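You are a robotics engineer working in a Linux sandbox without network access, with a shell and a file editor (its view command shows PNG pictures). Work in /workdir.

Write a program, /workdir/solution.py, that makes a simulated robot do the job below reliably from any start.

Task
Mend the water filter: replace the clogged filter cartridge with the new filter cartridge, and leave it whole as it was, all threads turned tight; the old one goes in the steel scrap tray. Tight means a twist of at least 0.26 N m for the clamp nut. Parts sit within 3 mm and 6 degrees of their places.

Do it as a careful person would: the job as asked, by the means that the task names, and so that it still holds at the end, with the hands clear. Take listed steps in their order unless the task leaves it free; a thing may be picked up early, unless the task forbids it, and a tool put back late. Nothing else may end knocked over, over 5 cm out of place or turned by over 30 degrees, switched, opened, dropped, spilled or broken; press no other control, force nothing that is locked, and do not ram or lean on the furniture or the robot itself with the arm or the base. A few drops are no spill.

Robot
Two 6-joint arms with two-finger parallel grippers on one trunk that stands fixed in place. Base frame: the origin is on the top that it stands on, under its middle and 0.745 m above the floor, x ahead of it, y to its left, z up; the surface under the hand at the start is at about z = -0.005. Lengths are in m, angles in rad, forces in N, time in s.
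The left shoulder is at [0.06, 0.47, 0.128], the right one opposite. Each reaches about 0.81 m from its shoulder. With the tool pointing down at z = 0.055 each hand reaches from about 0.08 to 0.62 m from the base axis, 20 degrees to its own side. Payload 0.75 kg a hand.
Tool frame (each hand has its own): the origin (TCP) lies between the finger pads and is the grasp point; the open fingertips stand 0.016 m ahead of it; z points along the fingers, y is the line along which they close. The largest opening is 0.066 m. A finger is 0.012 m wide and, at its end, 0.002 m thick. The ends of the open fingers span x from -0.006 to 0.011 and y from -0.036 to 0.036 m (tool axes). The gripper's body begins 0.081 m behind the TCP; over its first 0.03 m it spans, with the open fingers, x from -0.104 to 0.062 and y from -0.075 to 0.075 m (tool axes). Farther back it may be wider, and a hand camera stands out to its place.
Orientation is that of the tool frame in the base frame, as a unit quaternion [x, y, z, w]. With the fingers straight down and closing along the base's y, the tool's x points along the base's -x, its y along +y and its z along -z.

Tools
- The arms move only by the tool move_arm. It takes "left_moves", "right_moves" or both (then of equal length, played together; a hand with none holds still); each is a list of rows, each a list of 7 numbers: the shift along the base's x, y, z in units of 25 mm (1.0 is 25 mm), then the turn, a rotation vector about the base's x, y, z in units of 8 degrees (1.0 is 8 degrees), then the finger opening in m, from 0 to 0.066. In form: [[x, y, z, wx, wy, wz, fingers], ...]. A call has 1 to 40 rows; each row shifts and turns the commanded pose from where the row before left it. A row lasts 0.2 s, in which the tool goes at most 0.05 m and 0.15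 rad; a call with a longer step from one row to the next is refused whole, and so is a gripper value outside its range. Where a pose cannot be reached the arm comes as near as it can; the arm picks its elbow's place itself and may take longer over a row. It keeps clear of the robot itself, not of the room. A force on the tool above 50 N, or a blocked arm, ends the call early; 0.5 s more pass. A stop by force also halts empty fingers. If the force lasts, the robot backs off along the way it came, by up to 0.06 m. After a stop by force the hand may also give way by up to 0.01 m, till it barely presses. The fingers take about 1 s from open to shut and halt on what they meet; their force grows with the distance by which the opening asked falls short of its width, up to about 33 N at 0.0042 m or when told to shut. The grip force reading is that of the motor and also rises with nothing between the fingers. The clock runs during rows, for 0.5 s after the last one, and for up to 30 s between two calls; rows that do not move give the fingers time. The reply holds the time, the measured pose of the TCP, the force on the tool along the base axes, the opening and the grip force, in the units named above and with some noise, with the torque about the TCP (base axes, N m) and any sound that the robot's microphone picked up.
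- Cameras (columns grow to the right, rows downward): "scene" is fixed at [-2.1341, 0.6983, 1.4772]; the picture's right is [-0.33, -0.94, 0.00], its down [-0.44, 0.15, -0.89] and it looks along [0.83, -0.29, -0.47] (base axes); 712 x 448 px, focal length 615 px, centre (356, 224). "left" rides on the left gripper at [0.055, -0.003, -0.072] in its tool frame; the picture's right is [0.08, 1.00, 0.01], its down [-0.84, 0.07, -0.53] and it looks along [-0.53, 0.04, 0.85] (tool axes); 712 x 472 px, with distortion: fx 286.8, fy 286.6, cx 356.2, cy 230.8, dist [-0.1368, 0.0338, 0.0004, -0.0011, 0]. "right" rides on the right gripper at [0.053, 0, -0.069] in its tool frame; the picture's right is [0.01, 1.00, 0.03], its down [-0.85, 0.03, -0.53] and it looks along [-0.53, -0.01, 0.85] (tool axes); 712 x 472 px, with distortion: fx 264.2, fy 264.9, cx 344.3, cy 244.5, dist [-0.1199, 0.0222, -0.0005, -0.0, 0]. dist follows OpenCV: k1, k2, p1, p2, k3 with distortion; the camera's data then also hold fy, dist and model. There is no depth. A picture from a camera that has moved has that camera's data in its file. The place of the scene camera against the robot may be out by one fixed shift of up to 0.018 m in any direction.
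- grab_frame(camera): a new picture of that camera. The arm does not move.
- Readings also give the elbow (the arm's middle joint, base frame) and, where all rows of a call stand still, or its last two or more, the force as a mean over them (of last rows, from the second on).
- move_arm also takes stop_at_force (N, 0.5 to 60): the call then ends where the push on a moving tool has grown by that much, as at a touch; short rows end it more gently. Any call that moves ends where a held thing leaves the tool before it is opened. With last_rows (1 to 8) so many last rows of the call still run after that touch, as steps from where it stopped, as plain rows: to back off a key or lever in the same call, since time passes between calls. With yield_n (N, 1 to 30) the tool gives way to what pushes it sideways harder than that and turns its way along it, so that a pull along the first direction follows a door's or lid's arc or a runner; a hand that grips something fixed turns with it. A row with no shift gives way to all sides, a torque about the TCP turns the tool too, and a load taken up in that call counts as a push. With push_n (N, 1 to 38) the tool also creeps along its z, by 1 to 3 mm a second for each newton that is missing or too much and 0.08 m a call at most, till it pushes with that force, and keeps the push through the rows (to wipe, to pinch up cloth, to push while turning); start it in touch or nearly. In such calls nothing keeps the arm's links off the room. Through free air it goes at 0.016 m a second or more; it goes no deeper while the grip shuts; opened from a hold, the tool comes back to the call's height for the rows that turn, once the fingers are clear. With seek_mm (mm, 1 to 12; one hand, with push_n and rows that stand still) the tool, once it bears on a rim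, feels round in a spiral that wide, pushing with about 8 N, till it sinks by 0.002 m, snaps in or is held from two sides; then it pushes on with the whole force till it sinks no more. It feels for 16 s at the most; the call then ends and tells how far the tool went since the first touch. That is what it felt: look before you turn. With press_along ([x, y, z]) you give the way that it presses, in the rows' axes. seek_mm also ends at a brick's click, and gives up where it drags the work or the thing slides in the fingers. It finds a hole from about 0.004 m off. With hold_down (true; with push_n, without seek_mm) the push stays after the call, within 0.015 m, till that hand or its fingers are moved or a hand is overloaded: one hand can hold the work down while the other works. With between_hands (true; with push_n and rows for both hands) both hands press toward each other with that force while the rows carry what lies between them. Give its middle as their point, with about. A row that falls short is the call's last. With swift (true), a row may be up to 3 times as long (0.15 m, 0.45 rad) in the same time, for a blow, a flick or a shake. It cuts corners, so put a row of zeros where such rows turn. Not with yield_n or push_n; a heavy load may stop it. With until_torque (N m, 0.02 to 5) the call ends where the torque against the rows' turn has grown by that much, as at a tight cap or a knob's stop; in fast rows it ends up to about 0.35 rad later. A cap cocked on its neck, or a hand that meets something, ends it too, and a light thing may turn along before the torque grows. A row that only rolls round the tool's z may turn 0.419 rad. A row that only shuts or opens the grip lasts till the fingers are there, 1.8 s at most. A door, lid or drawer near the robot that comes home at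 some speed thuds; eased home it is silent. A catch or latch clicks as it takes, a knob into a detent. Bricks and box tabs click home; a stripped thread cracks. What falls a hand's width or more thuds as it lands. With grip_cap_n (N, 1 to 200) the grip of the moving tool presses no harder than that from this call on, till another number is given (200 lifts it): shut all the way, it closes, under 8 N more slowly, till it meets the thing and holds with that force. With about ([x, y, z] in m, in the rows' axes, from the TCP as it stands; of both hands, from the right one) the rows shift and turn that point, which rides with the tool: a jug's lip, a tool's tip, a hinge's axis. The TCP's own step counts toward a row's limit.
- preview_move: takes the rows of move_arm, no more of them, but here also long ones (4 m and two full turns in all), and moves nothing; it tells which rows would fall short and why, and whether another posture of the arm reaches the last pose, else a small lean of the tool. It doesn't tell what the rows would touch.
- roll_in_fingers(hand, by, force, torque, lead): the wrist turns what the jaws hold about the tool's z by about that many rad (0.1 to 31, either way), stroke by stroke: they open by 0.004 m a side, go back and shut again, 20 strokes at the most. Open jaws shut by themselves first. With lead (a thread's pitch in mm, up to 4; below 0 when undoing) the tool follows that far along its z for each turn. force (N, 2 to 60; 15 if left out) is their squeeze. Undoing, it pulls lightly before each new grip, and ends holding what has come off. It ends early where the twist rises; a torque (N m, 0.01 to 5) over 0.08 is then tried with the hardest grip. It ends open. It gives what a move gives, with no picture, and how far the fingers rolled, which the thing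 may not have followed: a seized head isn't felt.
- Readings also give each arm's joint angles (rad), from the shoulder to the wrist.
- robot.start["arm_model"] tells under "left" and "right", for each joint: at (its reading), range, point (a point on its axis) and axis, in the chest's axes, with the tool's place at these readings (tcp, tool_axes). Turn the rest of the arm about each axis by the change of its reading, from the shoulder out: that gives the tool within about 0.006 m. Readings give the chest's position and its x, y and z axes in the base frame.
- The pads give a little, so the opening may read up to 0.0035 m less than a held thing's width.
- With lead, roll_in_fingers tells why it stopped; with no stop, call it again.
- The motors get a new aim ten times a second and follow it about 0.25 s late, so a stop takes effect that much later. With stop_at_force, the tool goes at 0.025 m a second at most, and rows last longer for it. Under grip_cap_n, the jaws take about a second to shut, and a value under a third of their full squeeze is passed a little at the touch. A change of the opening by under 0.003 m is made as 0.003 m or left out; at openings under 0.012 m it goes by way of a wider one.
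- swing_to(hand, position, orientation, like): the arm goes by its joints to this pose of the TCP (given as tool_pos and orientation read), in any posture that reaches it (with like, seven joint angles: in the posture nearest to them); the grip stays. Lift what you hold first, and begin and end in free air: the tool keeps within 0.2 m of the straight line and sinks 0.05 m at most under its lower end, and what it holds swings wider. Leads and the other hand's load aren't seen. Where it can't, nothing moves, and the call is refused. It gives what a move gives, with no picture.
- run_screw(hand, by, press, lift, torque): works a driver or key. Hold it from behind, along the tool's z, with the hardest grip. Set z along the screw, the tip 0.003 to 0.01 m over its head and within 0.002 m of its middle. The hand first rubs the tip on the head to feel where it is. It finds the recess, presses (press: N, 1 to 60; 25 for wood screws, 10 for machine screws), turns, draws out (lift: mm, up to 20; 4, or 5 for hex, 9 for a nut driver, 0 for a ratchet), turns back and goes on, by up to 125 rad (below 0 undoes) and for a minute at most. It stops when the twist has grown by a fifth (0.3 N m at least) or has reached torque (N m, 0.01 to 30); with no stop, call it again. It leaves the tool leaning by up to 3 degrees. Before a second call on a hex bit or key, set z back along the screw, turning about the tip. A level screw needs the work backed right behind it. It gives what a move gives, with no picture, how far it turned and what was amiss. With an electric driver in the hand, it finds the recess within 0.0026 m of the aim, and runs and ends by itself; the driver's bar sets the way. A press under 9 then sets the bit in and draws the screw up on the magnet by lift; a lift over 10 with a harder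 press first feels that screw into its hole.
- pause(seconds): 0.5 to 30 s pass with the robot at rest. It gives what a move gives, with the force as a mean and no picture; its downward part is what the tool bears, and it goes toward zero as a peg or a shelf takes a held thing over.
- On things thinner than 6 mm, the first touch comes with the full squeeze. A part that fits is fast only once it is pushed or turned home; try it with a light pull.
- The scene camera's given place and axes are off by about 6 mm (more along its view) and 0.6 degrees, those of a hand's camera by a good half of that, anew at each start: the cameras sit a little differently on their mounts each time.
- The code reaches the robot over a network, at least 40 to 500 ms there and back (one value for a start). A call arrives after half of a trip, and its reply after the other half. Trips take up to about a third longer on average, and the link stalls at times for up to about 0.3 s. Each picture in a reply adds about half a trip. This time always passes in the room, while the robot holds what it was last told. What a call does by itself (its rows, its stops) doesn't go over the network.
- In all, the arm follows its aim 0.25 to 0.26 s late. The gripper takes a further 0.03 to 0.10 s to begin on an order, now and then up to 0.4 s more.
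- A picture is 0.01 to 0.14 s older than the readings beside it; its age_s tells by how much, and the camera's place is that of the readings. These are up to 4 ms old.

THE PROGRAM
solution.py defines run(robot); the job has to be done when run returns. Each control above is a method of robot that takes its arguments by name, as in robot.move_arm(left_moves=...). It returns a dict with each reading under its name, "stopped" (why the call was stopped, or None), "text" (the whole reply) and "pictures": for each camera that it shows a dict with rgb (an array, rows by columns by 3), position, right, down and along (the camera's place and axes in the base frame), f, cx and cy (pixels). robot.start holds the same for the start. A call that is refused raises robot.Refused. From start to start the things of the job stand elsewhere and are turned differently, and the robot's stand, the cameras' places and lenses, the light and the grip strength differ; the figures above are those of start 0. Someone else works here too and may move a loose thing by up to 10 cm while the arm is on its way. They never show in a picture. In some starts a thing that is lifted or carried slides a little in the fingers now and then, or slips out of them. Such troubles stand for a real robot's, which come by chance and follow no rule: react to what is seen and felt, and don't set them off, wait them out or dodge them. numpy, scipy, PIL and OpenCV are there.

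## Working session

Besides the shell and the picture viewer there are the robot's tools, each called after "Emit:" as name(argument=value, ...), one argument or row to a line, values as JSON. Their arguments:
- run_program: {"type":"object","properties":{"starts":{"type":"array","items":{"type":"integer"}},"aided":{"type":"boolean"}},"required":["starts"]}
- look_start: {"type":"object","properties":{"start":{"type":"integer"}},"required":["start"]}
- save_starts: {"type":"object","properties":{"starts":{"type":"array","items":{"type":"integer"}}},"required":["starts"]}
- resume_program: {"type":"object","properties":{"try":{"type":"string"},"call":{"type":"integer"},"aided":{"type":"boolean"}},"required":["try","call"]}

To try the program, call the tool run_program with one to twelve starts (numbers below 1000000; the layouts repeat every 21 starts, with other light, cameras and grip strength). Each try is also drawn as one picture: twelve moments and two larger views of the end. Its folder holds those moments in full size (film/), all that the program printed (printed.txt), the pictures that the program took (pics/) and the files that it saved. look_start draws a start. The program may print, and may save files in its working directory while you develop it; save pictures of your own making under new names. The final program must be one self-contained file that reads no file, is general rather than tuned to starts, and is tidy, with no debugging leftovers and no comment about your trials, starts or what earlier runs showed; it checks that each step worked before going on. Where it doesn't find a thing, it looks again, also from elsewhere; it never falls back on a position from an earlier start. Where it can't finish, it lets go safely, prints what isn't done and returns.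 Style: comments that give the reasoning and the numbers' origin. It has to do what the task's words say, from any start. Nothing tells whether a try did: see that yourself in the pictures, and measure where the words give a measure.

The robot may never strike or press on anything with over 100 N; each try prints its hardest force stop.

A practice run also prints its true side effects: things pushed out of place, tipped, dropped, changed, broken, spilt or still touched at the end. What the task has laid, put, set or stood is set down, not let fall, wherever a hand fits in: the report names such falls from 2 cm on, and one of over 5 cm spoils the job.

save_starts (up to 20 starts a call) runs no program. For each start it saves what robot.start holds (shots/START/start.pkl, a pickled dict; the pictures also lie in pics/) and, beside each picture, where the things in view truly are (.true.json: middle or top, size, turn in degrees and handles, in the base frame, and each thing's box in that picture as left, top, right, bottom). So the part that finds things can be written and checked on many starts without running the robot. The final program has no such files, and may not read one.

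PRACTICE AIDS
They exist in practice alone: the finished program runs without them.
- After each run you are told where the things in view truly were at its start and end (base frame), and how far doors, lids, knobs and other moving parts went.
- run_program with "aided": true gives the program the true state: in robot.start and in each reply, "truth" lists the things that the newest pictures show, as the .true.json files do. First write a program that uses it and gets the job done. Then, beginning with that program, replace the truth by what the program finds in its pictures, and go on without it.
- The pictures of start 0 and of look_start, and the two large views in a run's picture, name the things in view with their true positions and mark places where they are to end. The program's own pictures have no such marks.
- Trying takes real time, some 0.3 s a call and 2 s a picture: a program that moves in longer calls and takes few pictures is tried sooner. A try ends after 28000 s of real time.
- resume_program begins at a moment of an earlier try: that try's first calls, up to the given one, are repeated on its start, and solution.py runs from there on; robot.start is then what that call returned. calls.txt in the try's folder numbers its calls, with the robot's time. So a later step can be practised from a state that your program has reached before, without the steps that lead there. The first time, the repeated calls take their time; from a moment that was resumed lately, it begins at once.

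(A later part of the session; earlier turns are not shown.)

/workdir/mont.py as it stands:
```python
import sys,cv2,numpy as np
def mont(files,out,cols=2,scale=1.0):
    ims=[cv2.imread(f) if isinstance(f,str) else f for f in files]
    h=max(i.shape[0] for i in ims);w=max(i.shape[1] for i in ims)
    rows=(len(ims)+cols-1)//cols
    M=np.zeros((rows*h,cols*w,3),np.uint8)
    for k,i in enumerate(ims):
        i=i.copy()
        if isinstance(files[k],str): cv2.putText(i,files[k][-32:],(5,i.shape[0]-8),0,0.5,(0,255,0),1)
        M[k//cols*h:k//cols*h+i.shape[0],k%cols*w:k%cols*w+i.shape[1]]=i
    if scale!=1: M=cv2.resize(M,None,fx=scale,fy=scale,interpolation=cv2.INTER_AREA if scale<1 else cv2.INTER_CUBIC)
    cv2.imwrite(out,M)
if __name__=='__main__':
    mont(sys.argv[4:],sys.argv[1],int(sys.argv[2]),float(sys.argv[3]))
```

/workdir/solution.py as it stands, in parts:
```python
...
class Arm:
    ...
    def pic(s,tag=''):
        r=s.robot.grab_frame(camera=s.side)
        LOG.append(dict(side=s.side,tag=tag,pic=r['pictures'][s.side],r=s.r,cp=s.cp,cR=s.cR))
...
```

View /workdir/v/a.png

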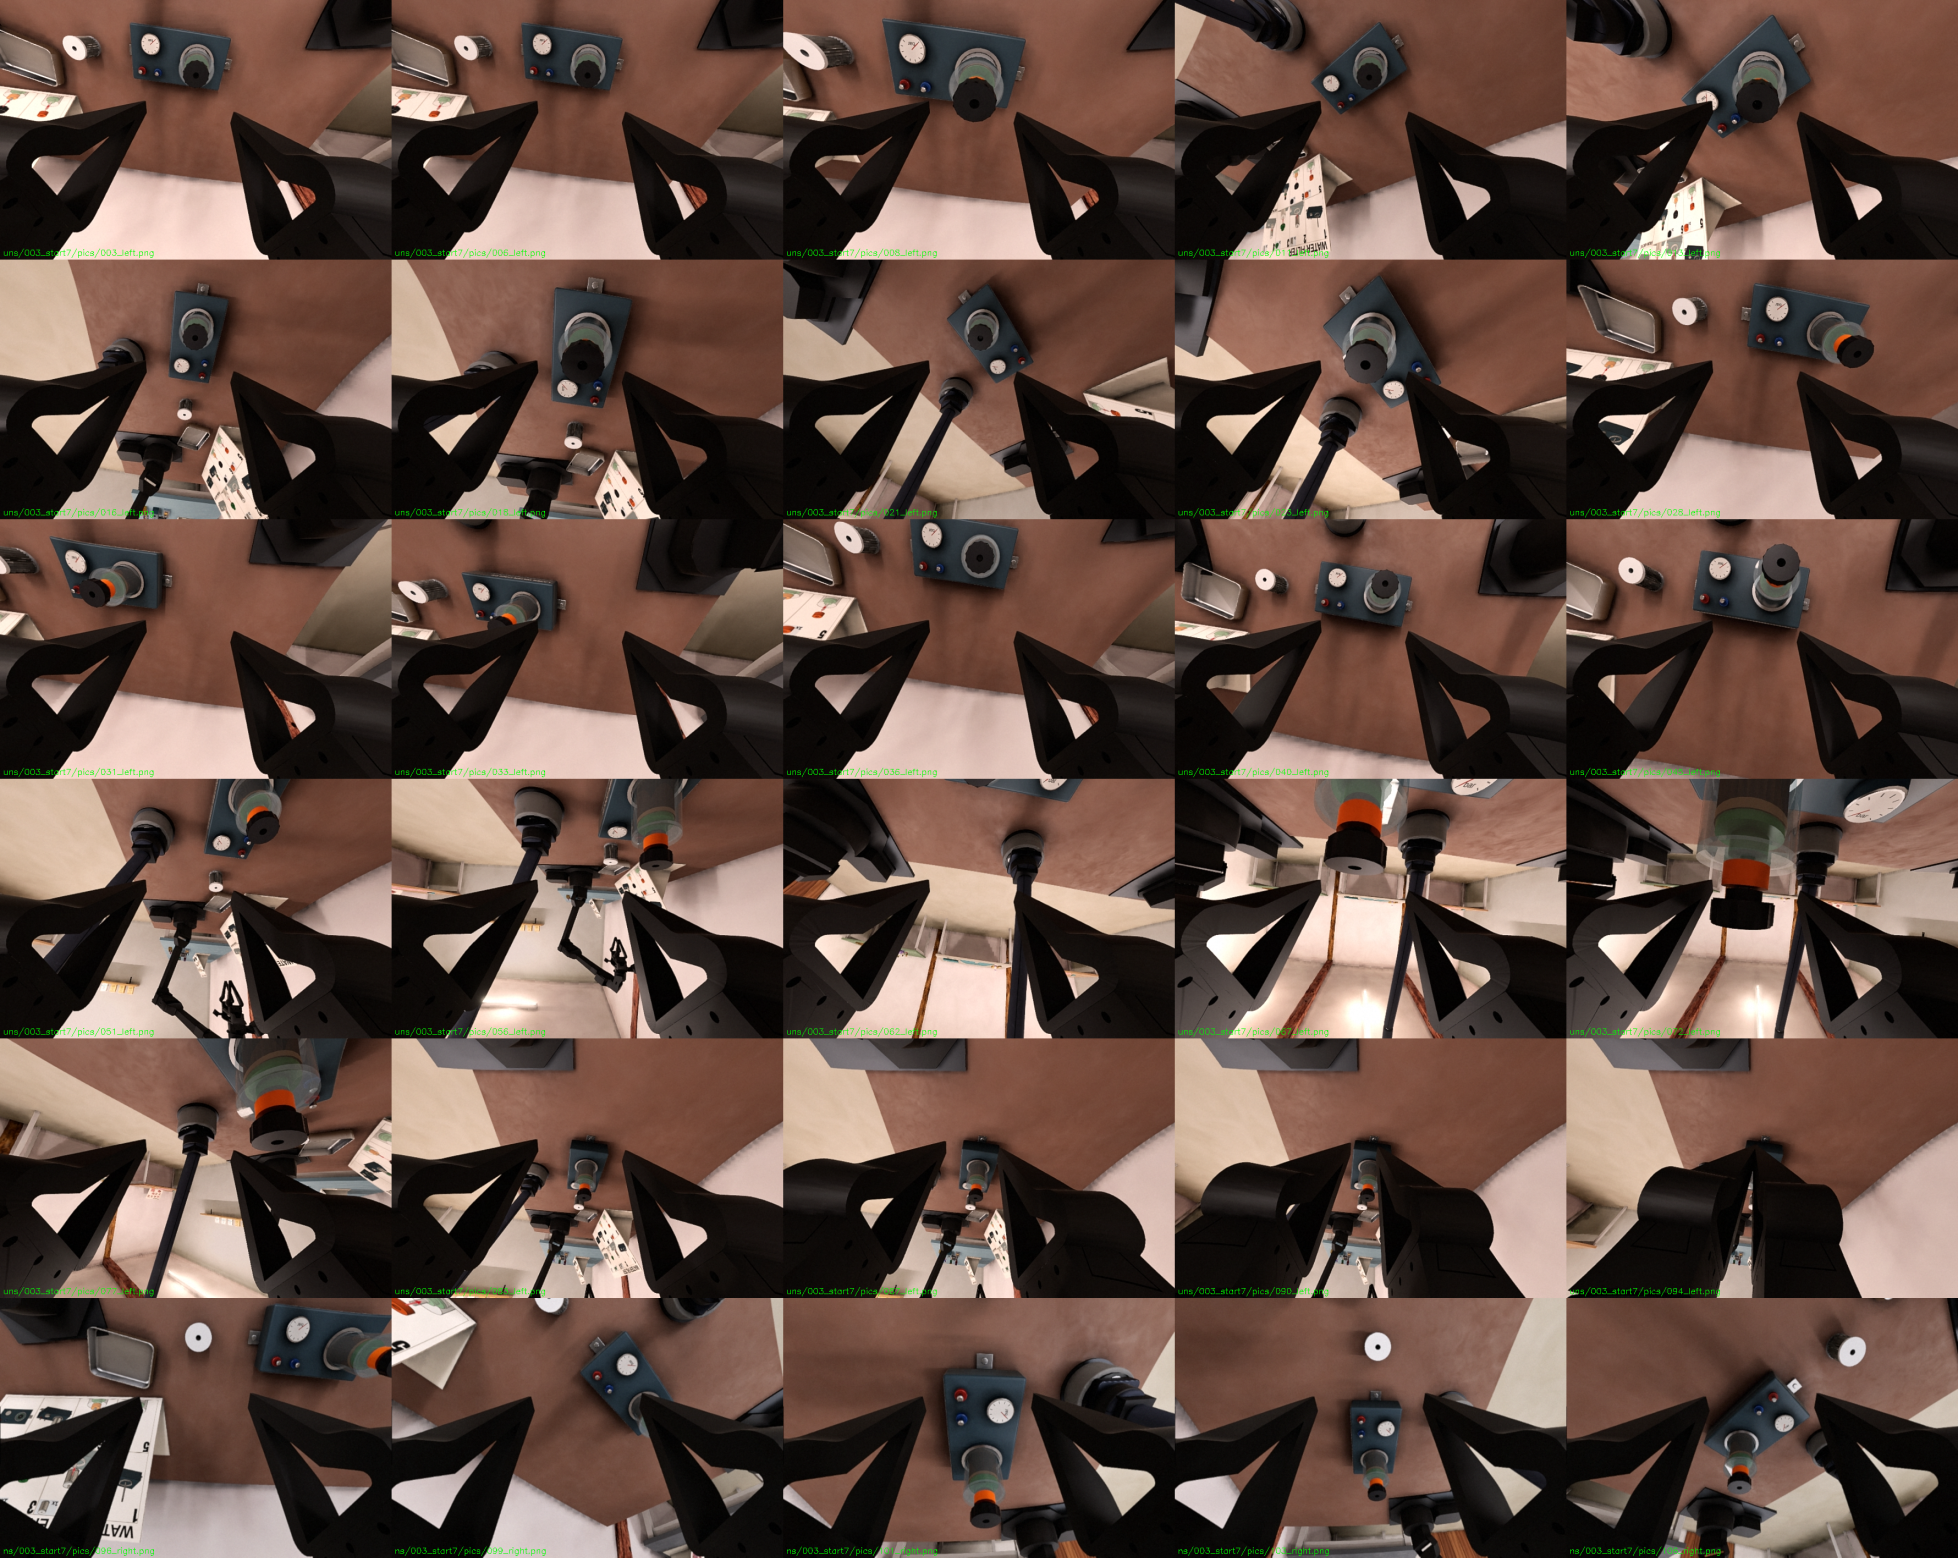

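```bash
cd /workdir; python3 - <<'E'
import cv2
from mont import mont
def cr(f,x,y,w=300,h=300,k=3):
    im=cv2.imread(f)[y:y+h,x:x+w]
    im=(255*(im/255.)**0.7).astype('uint8')
    return cv2.resize(im,None,fx=k,fy=k,interpolation=cv2.INTER_CUBIC)
mont([cr('runs/003_start7/pics/072_left.png',180,0)[::-1,::-1],cr('runs/003_start7/pics/008_left.png',160,0),cr('runs/003_start7/pics/101_right.png',220,120)[::-1,::-1],cr('shots/3/pics/000_right.png',300,70)[::-1,::-1]],'v/a.png',2)
E
```

```text
(no output)
```

View /workdir/v/a.png

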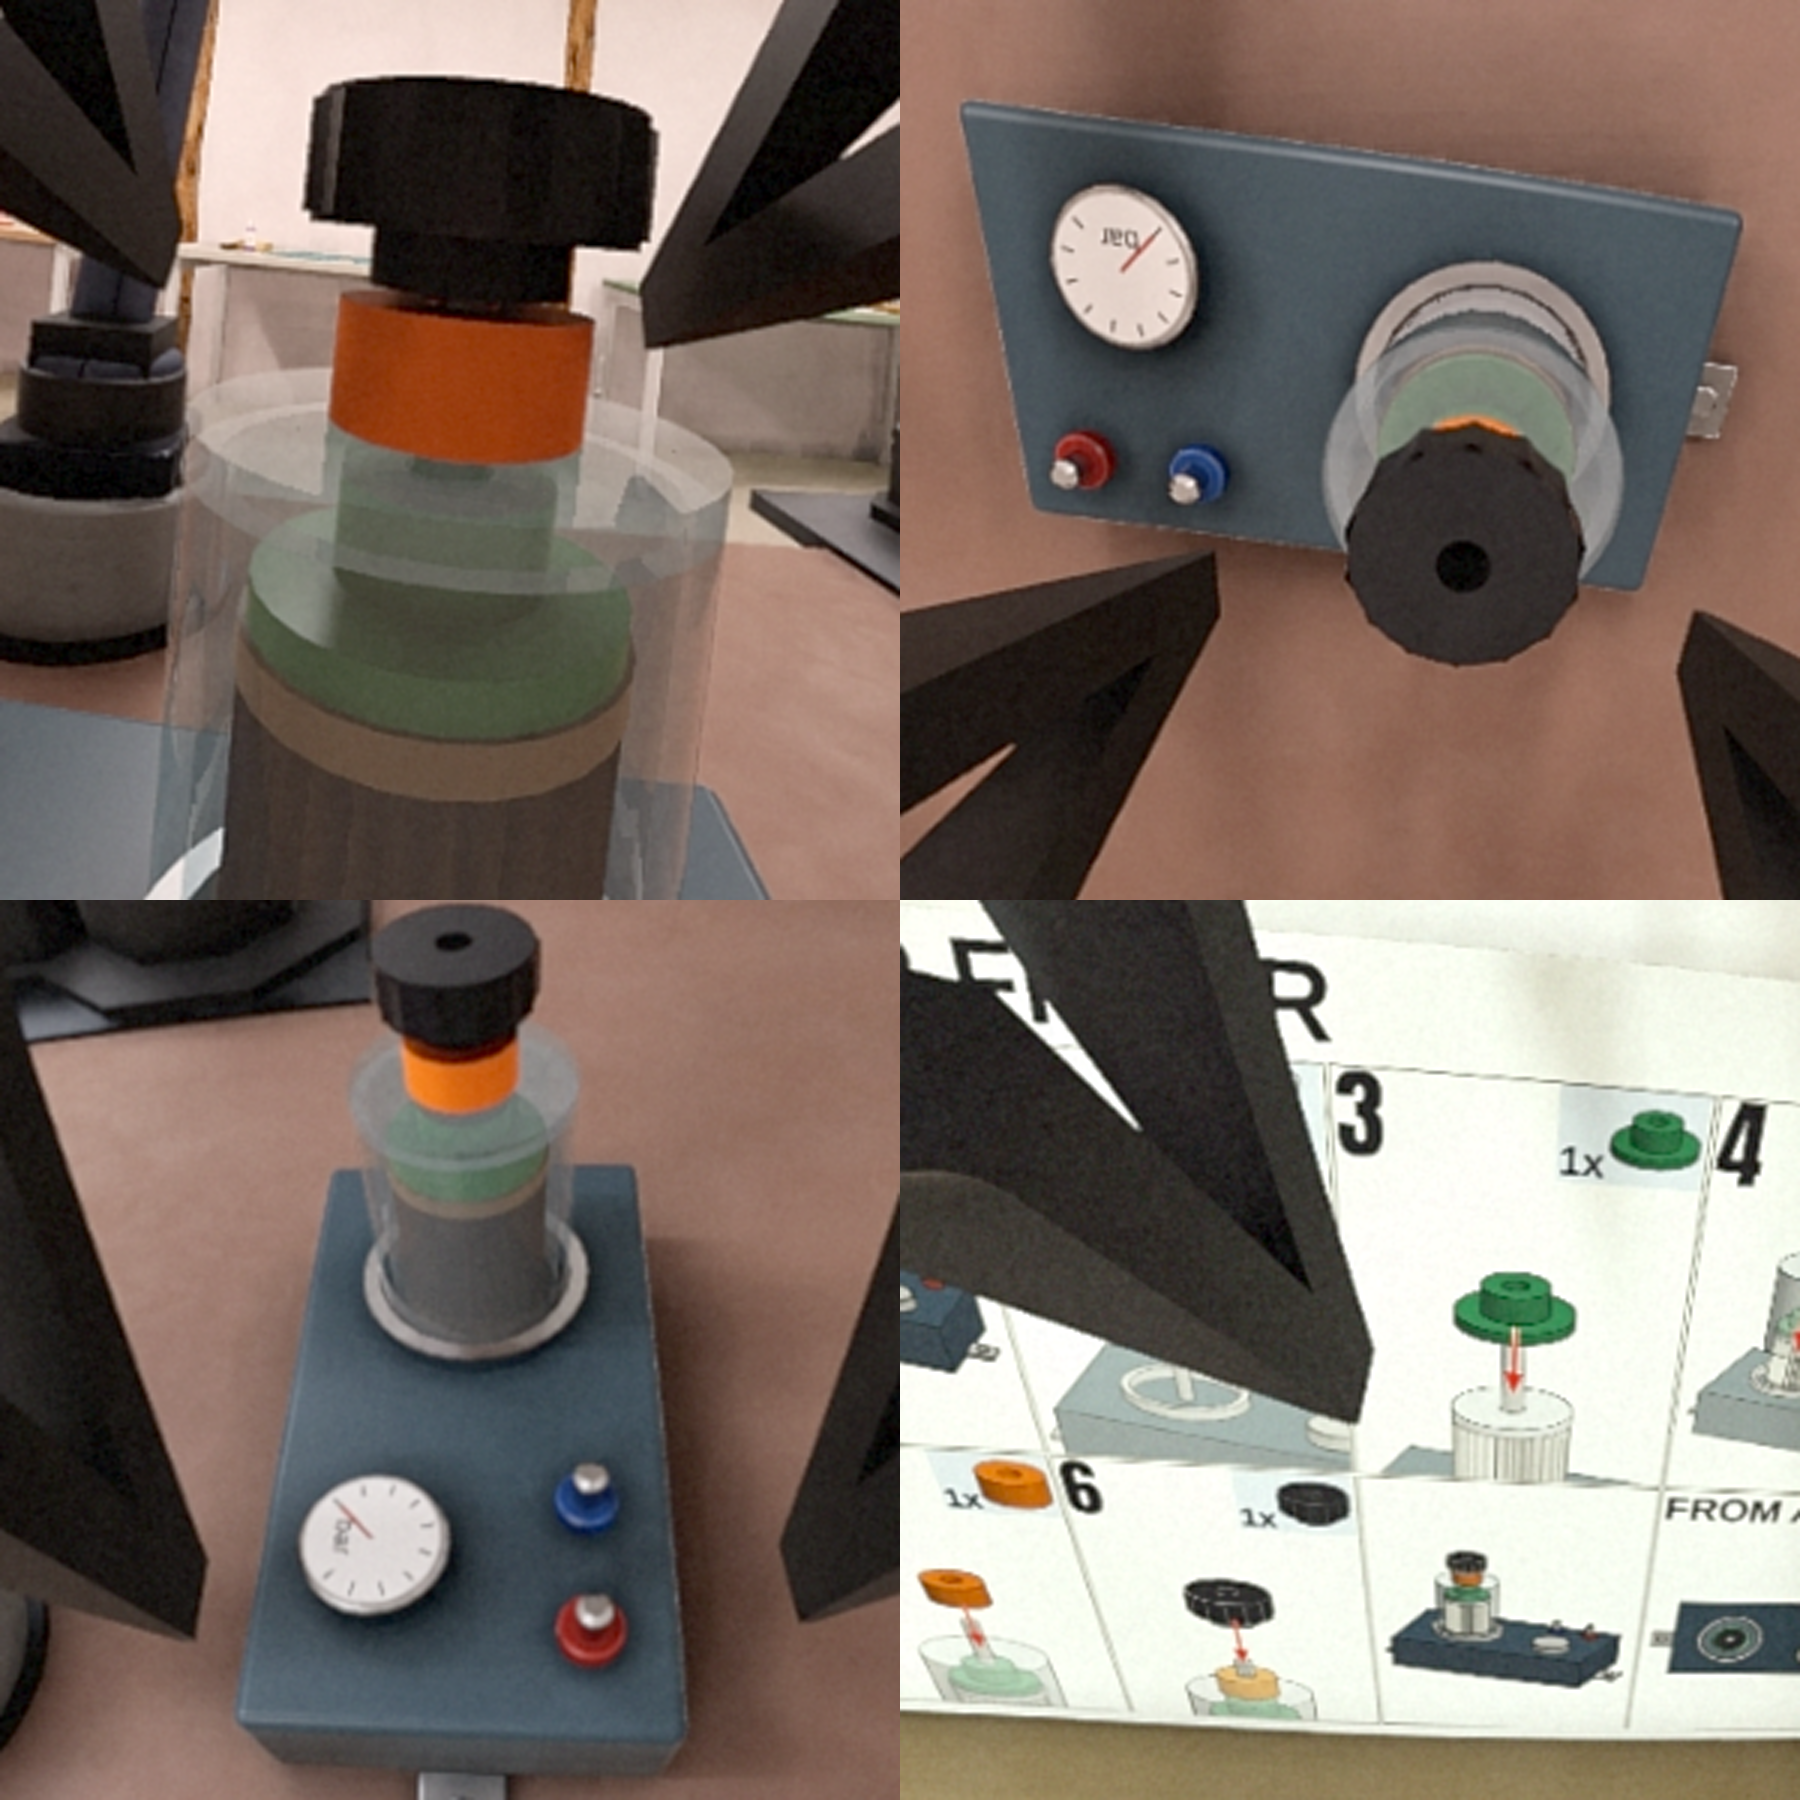

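```bash
cd /workdir; cat > lib0.py <<'E'
import numpy as np, cv2, pickle
from scipy.spatial.transform import Rotation as Rot
from scipy.optimize import least_squares
from scipy import ndimage as ndi
np.set_printoptions(suppress=True,precision=4,linewidth=200)
def rv(v): return Rot.from_rotvec(v).as_matrix()
def T_(R=None,p=(0,0,0)):
    T=np.eye(4); T[:3,3]=p
    if R is not None: T[:3,:3]=R
    return T
inv=np.linalg.inv
def ap(T,P): return np.asarray(P)@T[:3,:3].T+T[:3,3]
class Cam:
    def __init__(s,pic):
        s.rgb=pic['rgb']; s.K=np.array([[pic['f'],0,pic['cx']],[0,pic.get('fy',pic['f']),pic['cy']],[0,0,1]]); s.dist=np.array(pic.get('dist',np.zeros(5)),float)
        s.T=T_(Rot.from_matrix(np.c_[pic['right'],pic['down'],pic['along']]).as_matrix(),pic['position'])
    def projc(s,C):
        x=C[...,0]/C[...,2];y=C[...,1]/C[...,2];r=x*x+y*y;k1,k2,p1,p2,k3=s.dist
        g=1+r*(k1+r*(k2+r*k3))
        return np.stack([s.K[0,0]*(x*g+2*p1*x*y+p2*(r+2*x*x))+s.K[0,2]-0.5,s.K[1,1]*(y*g+p1*(r+2*y*y)+2*p2*x*y)+s.K[1,2]-0.5],-1)
    def proj(s,P,T=None): return s.projc(ap(inv(s.T if T is None else T),P))
E
python3 - <<'E'
from lib0 import *
from mont import mont
ims=[]
for run,idx in (('003_start7',(2,5,27)),('003_start0',(2,5,27)),('003_start1',(2,5,27))):
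    D=pickle.load(open(f'runs/{run}/log.pkl','rb'))
    t={t['name']:t for t in D['start']['truth']};b=t['filter bowl'];s=(t['filter bowl']['foot_top_z'][1]-t['filter cartridge']['foot_top_z'][0])/0.123
    U=T_(rv([0,0,np.radians(b['yaw'])]),[*b['centre'][:2],b['foot_top_z'][0]]);print(s)
    for i in idx:
        c=Cam(D['log'][i]['pic'])
        X,Y=np.meshgrid(np.arange(-70,170,0.4),np.arange(80,-80,-0.4))
        uv=c.proj(ap(U,np.stack([X,Y,0*X],-1)*s/1000)).astype('f4')
        im=cv2.remap(c.rgb[:,:,::-1].copy(),uv[...,0],uv[...,1],cv2.INTER_CUBIC)
        for x in range(-60,170,20):
            for y in range(-60,80,20):
                cv2.circle(im,(int((x+70)/.4),int((80-y)/.4)),2 if x or y else 5,(0,255,255),-1)
        ims.append(im)
mont(ims,'v/a.png',3)
E
```

```text
1.0650406504065042
1.0406504065040652
0.951219512195122
```

View /workdir/v/a.png

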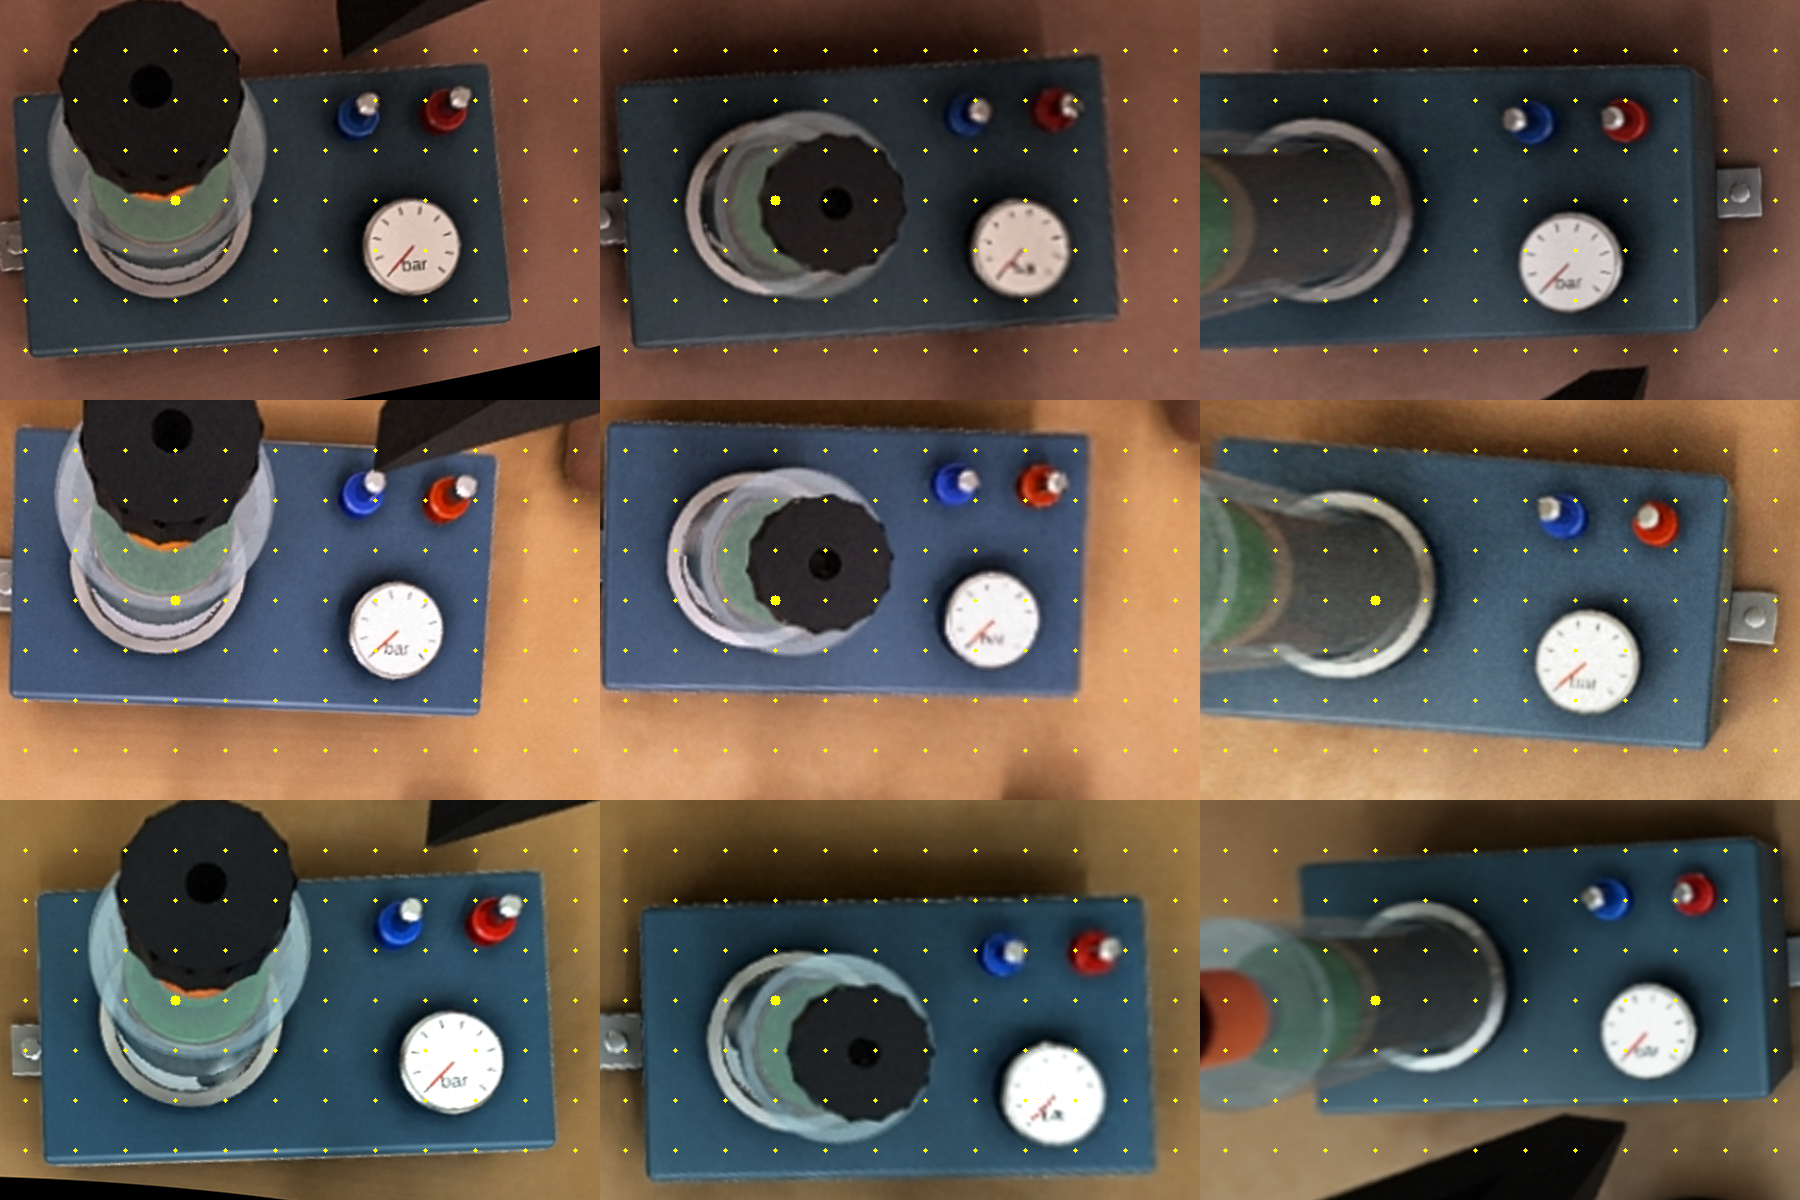

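```bash
cd /workdir; python3 - <<'E'
from lib0 import *
from mont import mont
ims=[]
for s in (0,1,4,5):
  d=pickle.load(open(f'shots/{s}/start.pkl','rb'))
  h='left'
  c=Cam(d['pictures'][h]);Tt=T_(Rot.from_quat(d[h+'_orientation']).as_matrix(),d[h+'_tool_pos'])
  for sg in (-1,1):
    X,Z=np.meshgrid(np.arange(-40,40,0.2),np.arange(-90,30,0.2))
    uv=c.proj(ap(Tt,np.stack([X,0*X+33*sg,Z],-1)/1000)).astype('f4')
    im=cv2.remap(c.rgb[:,:,::-1].copy(),uv[...,0],uv[...,1],cv2.INTER_CUBIC)
    im=(255*(im/255.)**0.5).astype('uint8')
    for x in range(-40,40,10):
        for y in range(-90,30,10):
            cv2.circle(im,(int((x+40)/.2),int((y+90)/.2)),2 if x or y else 5,(0,255,255),-1)
    ims.append(im)
mont(ims,'v/a.png',4)
E
```

```text
(no output)
```

View /workdir/v/a.png

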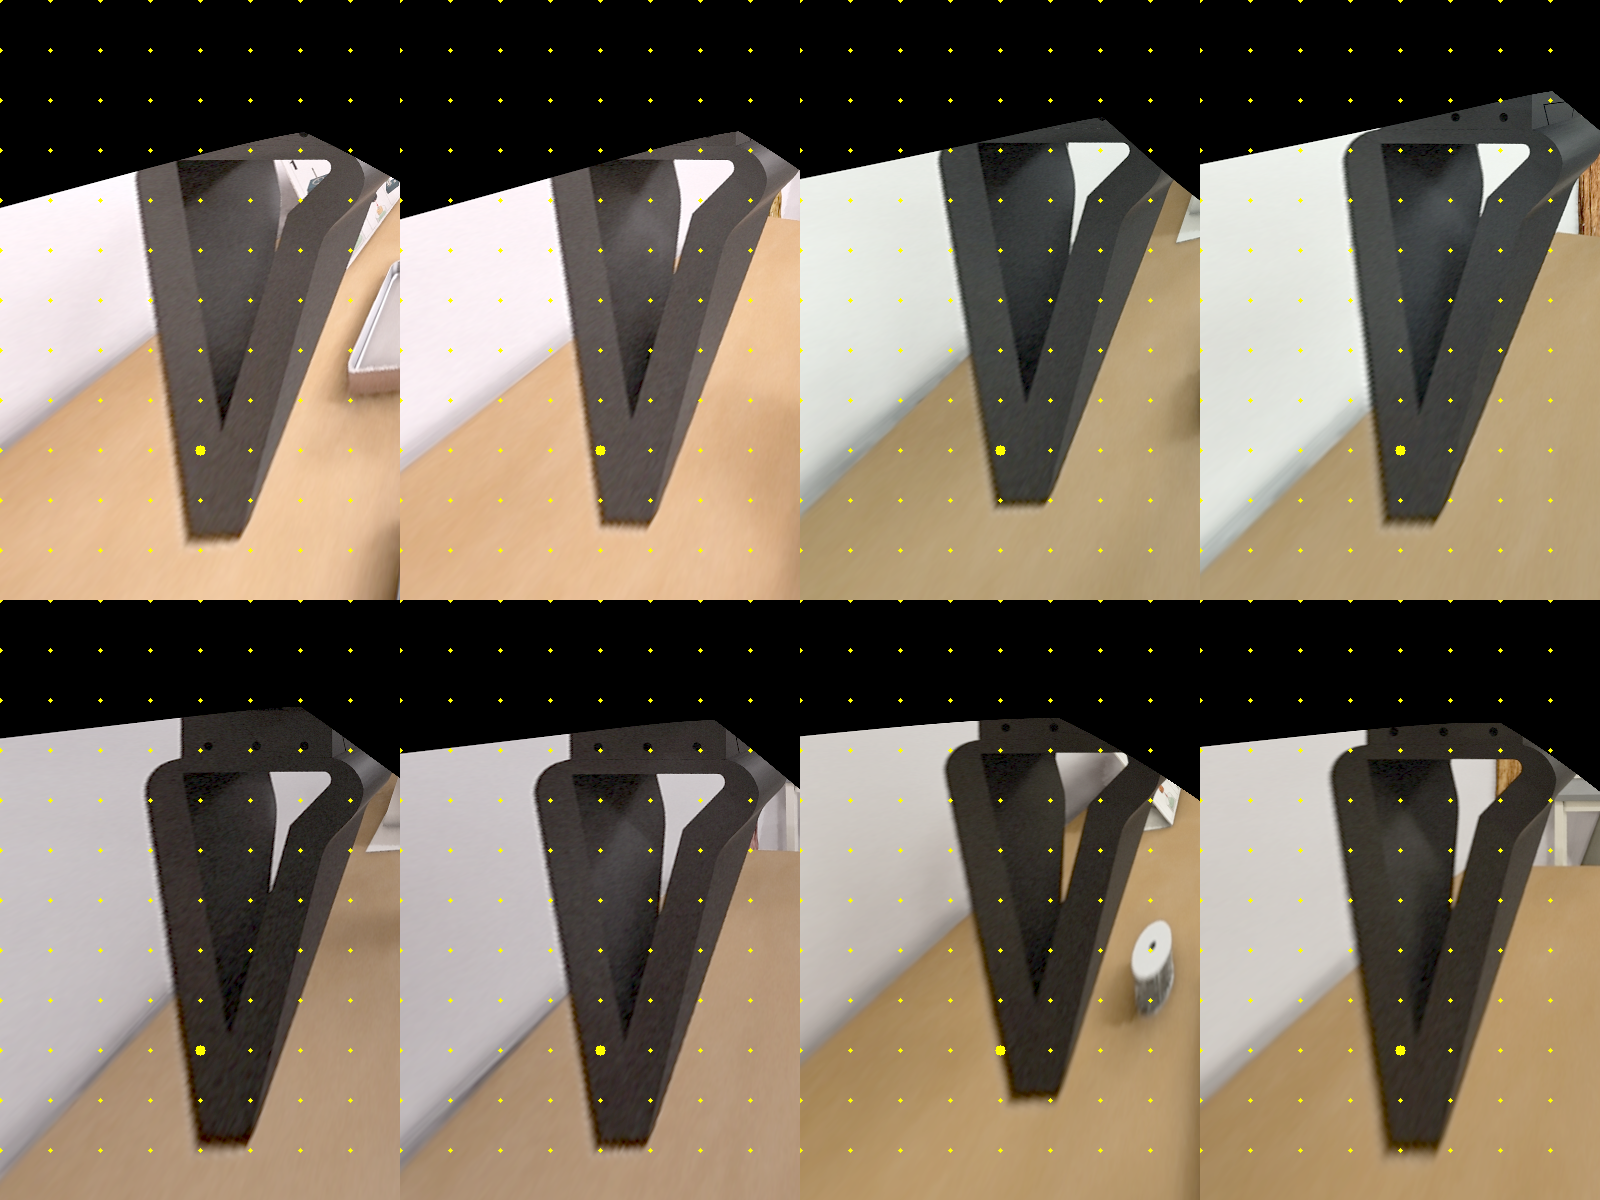

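```bash
cd /workdir; cat >> lib0.py <<'E'
def unit(v): return v/np.linalg.norm(v,axis=-1,keepdims=True)
def cyl_edges(x,y,r,z0,z1,eye,n=40,crease=False,foot=True,sides=True):
    a=np.arange(n)*2*np.pi/n; N=np.c_[np.cos(a),np.sin(a),0*a]; t=np.c_[-N[:,1],N[:,0],0*a]
    e=eye-[x,y,0]; f=N@e>r
    P=[N*r+[x,y,z1],N*r+[x,y,z0]];Tn=[t,t];V=[~f|crease,f&foot]
    d=np.hypot(e[0],e[1]);b=np.arctan2(e[1],e[0]);h=np.arccos(min(1,r/d))
    for sg in(-1,1):
        z=np.linspace(z0,z1,8)[1:-1]
        P.append(np.c_[0*z+x+r*np.cos(b+sg*h),0*z+y+r*np.sin(b+sg*h),z]);Tn.append(np.tile([0,0,1.],(6,1)));V.append(np.full(6,sides and d>1.5*r))
    return np.vstack(P),np.vstack(Tn),np.concatenate(V)
def box_edges(lo,hi,rho,eye,ns=(50,28,10)):
    lo=np.array(lo)+rho;hi=np.array(hi)-rho;P=[];Tn=[];V=[]
    for k in range(3):
        i,j=(k+1)%3,(k+2)%3
        for si in(-1,1):
            for sj in(-1,1):
                p=np.zeros((ns[k],3));p[:,k]=np.linspace(lo[k]+2,hi[k]-2,ns[k]);p[:,i]=(hi if si>0 else lo)[i];p[:,j]=(hi if sj>0 else lo)[j]
                t=np.eye(3)[k];v=eye-p[0];n=unit(np.cross(t,v));n*=np.sign(n[i]*si+n[j]*sj)
                ok=(v[i]*si>0)!=(v[j]*sj>0)
                if k<2 and p[0,2]<-20: ok=False
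                P.append(p+rho*n);Tn.append(np.tile(t,(ns[k],1)));V.append(np.full(ns[k],ok))
    return np.vstack(P),np.vstack(Tn),np.concatenate(V)
def hidden(P,eye,x,y,r,z0,z1):
    d=eye-P;dz=np.where(abs(d[:,2])<1e-9,1e-9,d[:,2])
    ta=(z0-P[:,2])/dz;tb=(z1-P[:,2])/dz;t0=np.maximum(np.minimum(ta,tb),1e-4);t1=np.minimum(np.maximum(ta,tb),1)
    q=P[:,:2]-[x,y];t=np.clip(-(q*d[:,:2]).sum(1)/((d[:,:2]**2).sum(1)+1e-12),t0,t1)
    return (t1>t0)&(np.linalg.norm(q+t[:,None]*d[:,:2],axis=1)<r)
FING=np.array([[-2,0,17],[10,0,17],[10,3,17],[-2,3,17],[-13,0,-62],[28,0,-42],[28,22,-42],[-13,25,-62],[34,0,-55],[34,25,-55],[34,0,-70],[34,25,-70],[-13,0,-70]])
def fmask(c,X,op):
    m=np.zeros(c.rgb.shape[:2],'u1')
    for sg in(-1,1):
        F=(FING+[0,op*500,0])*[1,sg,1]/1000
        F=(F[:,None,None]*np.linspace(0,1,8)[:,None]+F[None,:,None]*np.linspace(1,0,8)[:,None]).reshape(-1,3)
        C=ap(inv(X),F);C=C[(C[:,2]>0)&(np.hypot(C[:,0],C[:,1])<2*C[:,2])]
        cv2.fillConvexPoly(m,cv2.convexHull(c.projc(C).astype('i4')),1)
    return cv2.dilate(m,np.ones((25,25),'u1'))
def search(c,uv,n,rng):
    if not hasattr(c,'f32'): c.f32=cv2.GaussianBlur(c.rgb.astype('f4'),(0,0),0.6)
    s=np.arange(-rng-1,rng+1.01,0.5);t=np.c_[-n[:,1],n[:,0]]
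    pr=0
    for o in(-1,0,1):
        q=(uv[:,None]+s[None,:,None]*n[:,None]+o*t[:,None]).astype('f4')
        pr=pr+cv2.remap(c.f32,q[...,0],q[...,1],cv2.INTER_LINEAR)/3
    g=np.linalg.norm(pr[:,2:]-pr[:,:-2],axis=2);s=s[1:-1]
    k=np.argmax((g*np.exp(-0.5*(s/rng)**2))[:,1:-1]*((g[:,1:-1]>=g[:,2:])&(g[:,1:-1]>=g[:,:-2])),1)+1;i=np.arange(len(k))
    a,b,d=g[i,k-1],g[i,k],g[i,k+1]
    return s[k]+0.25*np.clip((a-d)/np.minimum(a-2*b+d,-1e-6),-1,1),b*((b>=a)&(b>=d))
E
cat > fit0.py <<'E'
from lib0 import *
from mont import mont
import sys
G0=dict(x0=-55,x1=137,w=53,gx=98,gy=-20,gr=18.5,gh=10,bx=80,by=31,rx=115,fr=8,fh=3,rr=35,rh=4,nr=18,nz=156,hr=3.8,pr=4,ph=18,z=0)
def model(g,eye,nz):
    cy=[(g['gx'],g['gy'],g['gr'],0,g['gh']),(g['bx'],g['by'],g['fr'],0,g['fh']),(g['rx'],g['by'],g['fr'],0,g['fh']),(0,0,g['rr'],0,g['rh']),(0,0,g['nr'],nz-13,nz),(0,0,g['hr'],nz,nz),(0,0,14,77,90)]
    E=[box_edges([g['x0'],-g['w'],-46],[g['x1'],g['w'],g['z']],2,eye)]
    E+=[cyl_edges(*cy[0],eye,40,sides=False,foot=False),cyl_edges(*cy[1],eye,16,sides=False),cyl_edges(*cy[2],eye,16,sides=False),cyl_edges(*cy[3],eye,60,sides=False,foot=False),cyl_edges(*cy[4],eye,48),cyl_edges(*cy[5],eye,16,True,False,False),cyl_edges(*cy[6],eye,30)]
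    occ=[(1,cy[0]),(5,cy[4]),(-1,(0,0,30,3,77)),(-1,(g['bx'],g['by'],5,3,20)),(-1,(g['rx'],g['by'],5,3,20)),(7,cy[6])]
    for k,(P,t,V) in enumerate(E):
        for j,o in occ:
            if j!=k and k not in(5,6) and not(k==7 and j<0): V&=~hidden(P,eye,o[0],o[1],o[2]+1,o[3],o[4])
    return [np.concatenate([e[i] for e in E]) for i in range(3)]+[np.concatenate([np.full(len(e[0]),k) for k,e in enumerate(E)])]
def assoc(c,T,g,rng,nz):
    P,t,V,ID=model(g,T[:3,3],nz);C=ap(inv(T),P);uv=c.projc(C);d=unit(c.proj(P+t*0.1,T)-uv);n=np.c_[-d[:,1],d[:,0]]
    V&=(C[:,2]>10)&(uv[:,0]>4)&(uv[:,0]<707)&(uv[:,1]>4)&(uv[:,1]<467)
    i=np.where(V)[0];i=i[c.mask[uv[i,1].astype(int),uv[i,0].astype(int)]==0]
    if len(i)<30: return None
    o,st=search(c,uv[i],n[i],rng);k=st>4
    return i[k],(uv[i]+o[:,None]*n[i])[k],n[i][k]
def dT(x): return T_(rv(x[:3]),x[3:6])
def coarse(c,T,g):
    f=cv2.GaussianBlur(c.rgb.astype('f4'),(0,0),1);gx=cv2.Sobel(f,-1,1,0)/8;gy=cv2.Sobel(f,-1,0,1)/8
    M=[]
    for k in range(8):
        a=k*np.pi/8;m=np.clip((np.linalg.norm(gx*np.cos(a)+gy*np.sin(a),axis=2)-1.5*np.linalg.norm(-gx*np.sin(a)+gy*np.cos(a),axis=2))/10,0,1).astype('f4')
        m[c.mask>0]=0.15
        M.append(np.pad(cv2.GaussianBlur(cv2.dilate(m,np.ones((3,3))),(0,0),1.5),200,constant_values=0.15))
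    M=np.array(M);best=(0,)
    for yaw in np.radians(np.arange(-8,8.1,2)):
      for sc in(0.95,1,1.05):
        T2=T_(rv([0,0,yaw]))@T;T2[:3,3]*=sc
        P,t,V,ID=model(g,T2[:3,3],110);uv=c.proj(P,T2);d=c.proj(P+t*.1,T2)-uv
        V&=(uv[:,0]>-100)&(uv[:,0]<800)&(uv[:,1]>-100)&(uv[:,1]<570)
        if V.sum()<30: continue
        k=np.round(np.arctan2(d[:,0],-d[:,1])/(np.pi/8)).astype(int)%8;S=0
        for (u,v),kk in zip(np.round(uv[V]).astype(int)+200,k[V]): S=S+M[kk,v-50:v+51,u-50:u+51]
        S/=V.sum();j=np.unravel_index(S.argmax(),S.shape)
        if S.max()>best[0]: best=(S.max(),T2,P[V],uv[V]+[j[1]-50,j[0]-50])
    if best[0]==0: return 0,T
    _,T2,P,uv=best
    r=least_squares(lambda x:(c.proj(P,T2@dT(x))-uv).ravel(),np.zeros(6),x_scale=[.01]*3+[1]*3)
    return best[0],T2@dT(r.x)
def refine(c,T,g,nz,rs=(8,6,4,3,2)):
    for rng in rs:
        A=assoc(c,T,g,rng,nz)
        if A is None: return T,9,0
        i,q,n=A;P=model(g,T[:3,3],nz)[0][i]
        r=least_squares(lambda x:((c.proj(P,T@dT(x))-q)*n).sum(1),np.zeros(6),x_scale=[.01]*3+[1]*3,loss='cauchy',f_scale=rng/4);T=T@dT(r.x)
    return T,np.median(abs(r.fun)),len(i)
if __name__=='__main__':
    V=[];g=dict(G0);NZ={}
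    for run in('003_start7','003_start0','003_start1'):
        D=pickle.load(open(f'runs/{run}/log.pkl','rb'))
        t={t['name']:t for t in D['start']['truth']};b=t['filter bowl'];s=(t['filter bowl']['foot_top_z'][1]-t['filter cartridge']['foot_top_z'][0])/0.123
        U=T_(rv([0,0,np.radians(b['yaw'])]),[*b['centre'][:2],b['foot_top_z'][0]]);nz=(t['clamp nut']['foot_top_z'][1]-U[2,3])/s*1000
        for k,l in enumerate(D['log']):
            c=Cam(l['pic']);h=l['side'];Tt=T_(Rot.from_quat(l['r'][h+'_orientation']).as_matrix(),l['r'][h+'_tool_pos'])
            c.mask=fmask(c,inv(Tt)@c.T,l['r'][h+'_opening'])
            T=inv(U)@c.T;T[:3,3]*=1000/s
            sc,T=coarse(c,T,g);T,e,n=refine(c,T,g,nz)
            print(run,k,round(sc,2),round(e,2),n,end=' | ')
            if e<0.8 and n>120 and sc>0.4: V.append(dict(run=run,k=k,c=c,T=T,nz=nz,s=s,U=U,l=l,Tt=Tt,am=D['start']['arm_model']))
    pickle.dump(V,open('V.pkl','wb'))
E
time python3 fit0.py
cat > fit1.py <<'E'
from fit0 import *
from scipy.sparse import lil_matrix
V=pickle.load(open('V.pkl','rb'));g=dict(G0)
keys='x0 x1 w gx gy gr gh bx by rx fr fh rr rh nr hr z'.split()
for runs in (['003_start7'],['003_start0'],['003_start1'],['003_start7','003_start0','003_start1']):
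  W=[v for v in V if v['run'] in runs]
  for it,rng in enumerate((4,3,3,2,2,2,2,2)):
    H=np.eye(len(keys))*0.01;bb=np.zeros(len(keys));es=[]
    for v in W:
        c=v['c'];v['T'],e,_=refine(c,v['T'],g,v['nz'],(rng,));T=v['T'];i,q,n=assoc(c,T,g,rng,v['nz']);es.append(e);v['e']=e
        f=lambda gg,x:((c.proj(model(gg,T[:3,3],v['nz'])[0][i],T@dT(x))-q)*n).sum(1)
        r=f(g,np.zeros(6));w=1/np.sqrt(1+(r/0.5)**2)
        A=np.array([(f({**g,k:g[k]+.01},np.zeros(6))-r)/.01*w for k in keys]).T;B=np.array([(f(g,x*1e-5)-r)/1e-5*w for x in np.eye(6)]).T
        A-=B@np.linalg.lstsq(B,A,rcond=None)[0];H+=A.T@A;bb+=A.T@(r*w)
    for k,d in zip(keys,np.linalg.solve(H,-bb)): g[k]+=d
  print(runs,np.median(es),{k:round(float(g[k]),2) for k in keys})
pickle.dump((V,g),open('V2.pkl','wb'))
ims=[]
for v in V[2::8]:
    c=v['c'];i,q,n=assoc(c,v['T'],g,2,v['nz']);uv=c.proj(model(g,v['T'][:3,3],v['nz'])[0][i],v['T']);m=(uv.min(0)+uv.max(0))/2
    im=cv2.resize(cv2.getRectSubPix(c.rgb[:,:,::-1].copy(),(301,241),tuple(m)),None,fx=2,fy=2,interpolation=cv2.INTER_CUBIC)
    for p in (uv-m+[150,120])*2+.5: cv2.circle(im,tuple(np.round(p).astype(int)),1,(0,255,0),-1)
    ims.append(im)
mont(ims[:6],'v/a.png',3)
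E
time python3 fit1.py
```

```text
003_start7 0 0.78 0.28 249 | 003_start7 1 0.76 0.31 248 | 003_start7 2 0.78 0.41 218 | 003_start7 3 0.78 0.36 254 | 003_start7 4 0.68 0.35 205 | 003_start7 5 0.79 0.48 276 | 003_start7 6 0.7 0.49 272 | 003_start7 7 0.75 0.34 267 | 003_start7 8 0.67 0.33 191 | 003_start7 9 0.69 0.36 258 | 003_start7 10 0.75 0.46 194 | 003_start7 11 0.42 0.81 87 | 003_start7 12 0.69 0.38 223 | 003_start7 13 0.76 0.32 273 | 003_start7 14 0.74 0.44 217 | 003_start7 15 0.65 0.42 183 | 003_start7 16 0.62 0.35 156 | 003_start7 17 0.48 0.35 57 | 003_start7 18 0.68 0.46 135 | 003_start7 19 0.44 0.51 74 | 003_start7 20 0.54 0.36 131 | 003_start7 21 0.77 0.23 236 | 003_start7 22 0.66 0.23 184 | 003_start7 23 0.44 0.41 79 | 003_start7 24 0.16 9 0 | 003_start7 25 0.6 0.45 201 | 003_start7 26 0.5 0.38 151 | 003_start7 27 0.73 0.6 258 | 003_start7 28 0.81 0.56 263 | 003_start7 29 0.71 0.25 198 | 003_start0 0 0.85 0.31 253 | 003_start0 1 0.85 0.35 257 | 003_start0 2 0.68 0.32 188 | 003_start0 3 0.91 0.31 272 | 003_start0 4 0.77 0.61 211 | 003_start0 5 0.89 0.31 278 | 003_start0 6 0.81 0.29 250 | 003_start0 7 0.89 0.3 282 | 003_start0 8 0.7 0.37 210 | 003_start0 9 0.87 0.44 225 | 003_start0 10 0.87 0.28 257 | 003_start0 11 0.54 0.33 105 | 003_start0 12 0.88 0.44 256 | 003_start0 13 0.8 0.38 226 | 003_start0 14 0.81 0.46 222 | 003_start0 15 0.8 0.35 183 | 003_start0 16 0.73 0.29 162 | 003_start0 17 0.23 0.71 43 | 003_start0 18 0.55 0.46 69 | 003_start0 19 0.48 0.4 101 | 003_start0 20 0.66 0.36 145 | 003_start0 21 0.88 0.15 175 | 003_start0 22 0.8 0.17 153 | 003_start0 23 0.46 0.57 86 | 003_start0 24 0.29 9 0 | 003_start0 25 0.86 0.36 215 | 003_start0 26 0.66 0.44 175 | 003_start0 27 0.84 0.52 270 | 003_start0 28 0.9 0.3 267 | 003_start0 29 0.84 0.29 189 | 003_start1 0 0.89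 0.39 246 | 003_start1 1 0.89 0.4 245 | 003_start1 2 0.76 0.36 189 | 003_start1 3 0.92 0.3 270 | 003_start1 4 0.76 0.49 197 | 003_start1 5 0.89 0.35 281 | 003_start1 6 0.85 0.45 269 | 003_start1 7 0.9 0.37 276 | 003_start1 8 0.72 0.42 218 | 003_start1 9 0.87 0.41 223 | 003_start1 10 0.89 0.27 254 | 003_start1 11 0.61 0.31 118 | 003_start1 12 0.65 0.3 172 | 003_start1 13 0.88 0.4 265 | 003_start1 14 0.77 0.4 183 | 003_start1 15 0.84 0.31 185 | 003_start1 16 0.72 0.32 152 | 003_start1 17 0.62 0.31 110 | 003_start1 18 0.71 0.48 135 | 003_start1 19 0.52 0.27 100 | 003_start1 20 0.7 0.44 144 | 003_start1 21 0.85 0.33 186 | 003_start1 22 0.53 0.2 99 | 003_start1 23 0.39 0.75 84 | 003_start1 24 0.28 0.69 67 | 003_start1 25 0.7 0.37 191 | 003_start1 26 0.62 0.33 174 | 003_start1 27 0.74 0.49 243 | 003_start1 28 0.84 0.52 264 | 003_start1 29 0.8 0.3 206 | ['003_start7'] 0.3071366161060513 {'x0': -60.74, 'x1': 141.09, 'w': 54.74, 'gx': 97.18, 'gy': -22.89, 'gr': 17.9, 'gh': 10.84, 'bx': 82.43, 'by': 32.11, 'rx': 118.21, 'fr': 7.74, 'fh': 5.57, 'rr': 35.23, 'rh': 5.65, 'nr': 18.81, 'hr': 4.25, 'z': -1.14}
['003_start0'] 0.22587129455764293 {'x0': -61.17, 'x1': 142.75, 'w': 56.13, 'gx': 97.05, 'gy': -22.59, 'gr': 18.61, 'gh': 7.85, 'bx': 82.13, 'by': 32.61, 'rx': 118.11, 'fr': 7.7, 'fh': 4.64, 'rr': 35.23, 'rh': 4.54, 'nr': 18.63, 'hr': 4.23, 'z': -5.59}
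['003_start1'] 0.26947455955026633 {'x0': -61.29, 'x1': 142.88, 'w': 56.22, 'gx': 97.29, 'gy': -22.93, 'gr': 18.55, 'gh': 8.15, 'bx': 82.15, 'by': 32.43, 'rx': 118.15, 'fr': 7.85, 'fh': 3.78, 'rr': 35.33, 'rh': 4.58, 'nr': 18.71, 'hr': 4.24, 'z': -5.22}
['003_start7', '003_start0', '003_start1'] 0.2534797816010074 {'x0': -61.52, 'x1': 143.27, 'w': 56.34, 'gx': 97.64, 'gy': -22.88, 'gr': 18.53, 'gh': 8.52, 'bx': 82.5, 'by': 32.73, 'rx': 118.61, 'fr': 7.74, 'fh': 5.34, 'rr': 35.47, 'rh': 4.49, 'nr': 18.82, 'hr': 4.27, 'z': -4.85}
real	0m26.328s
user	0m24.555s
sys	0m1.960s

real	1m12.318s
user	1m11.941s
sys	0m0.560s
```

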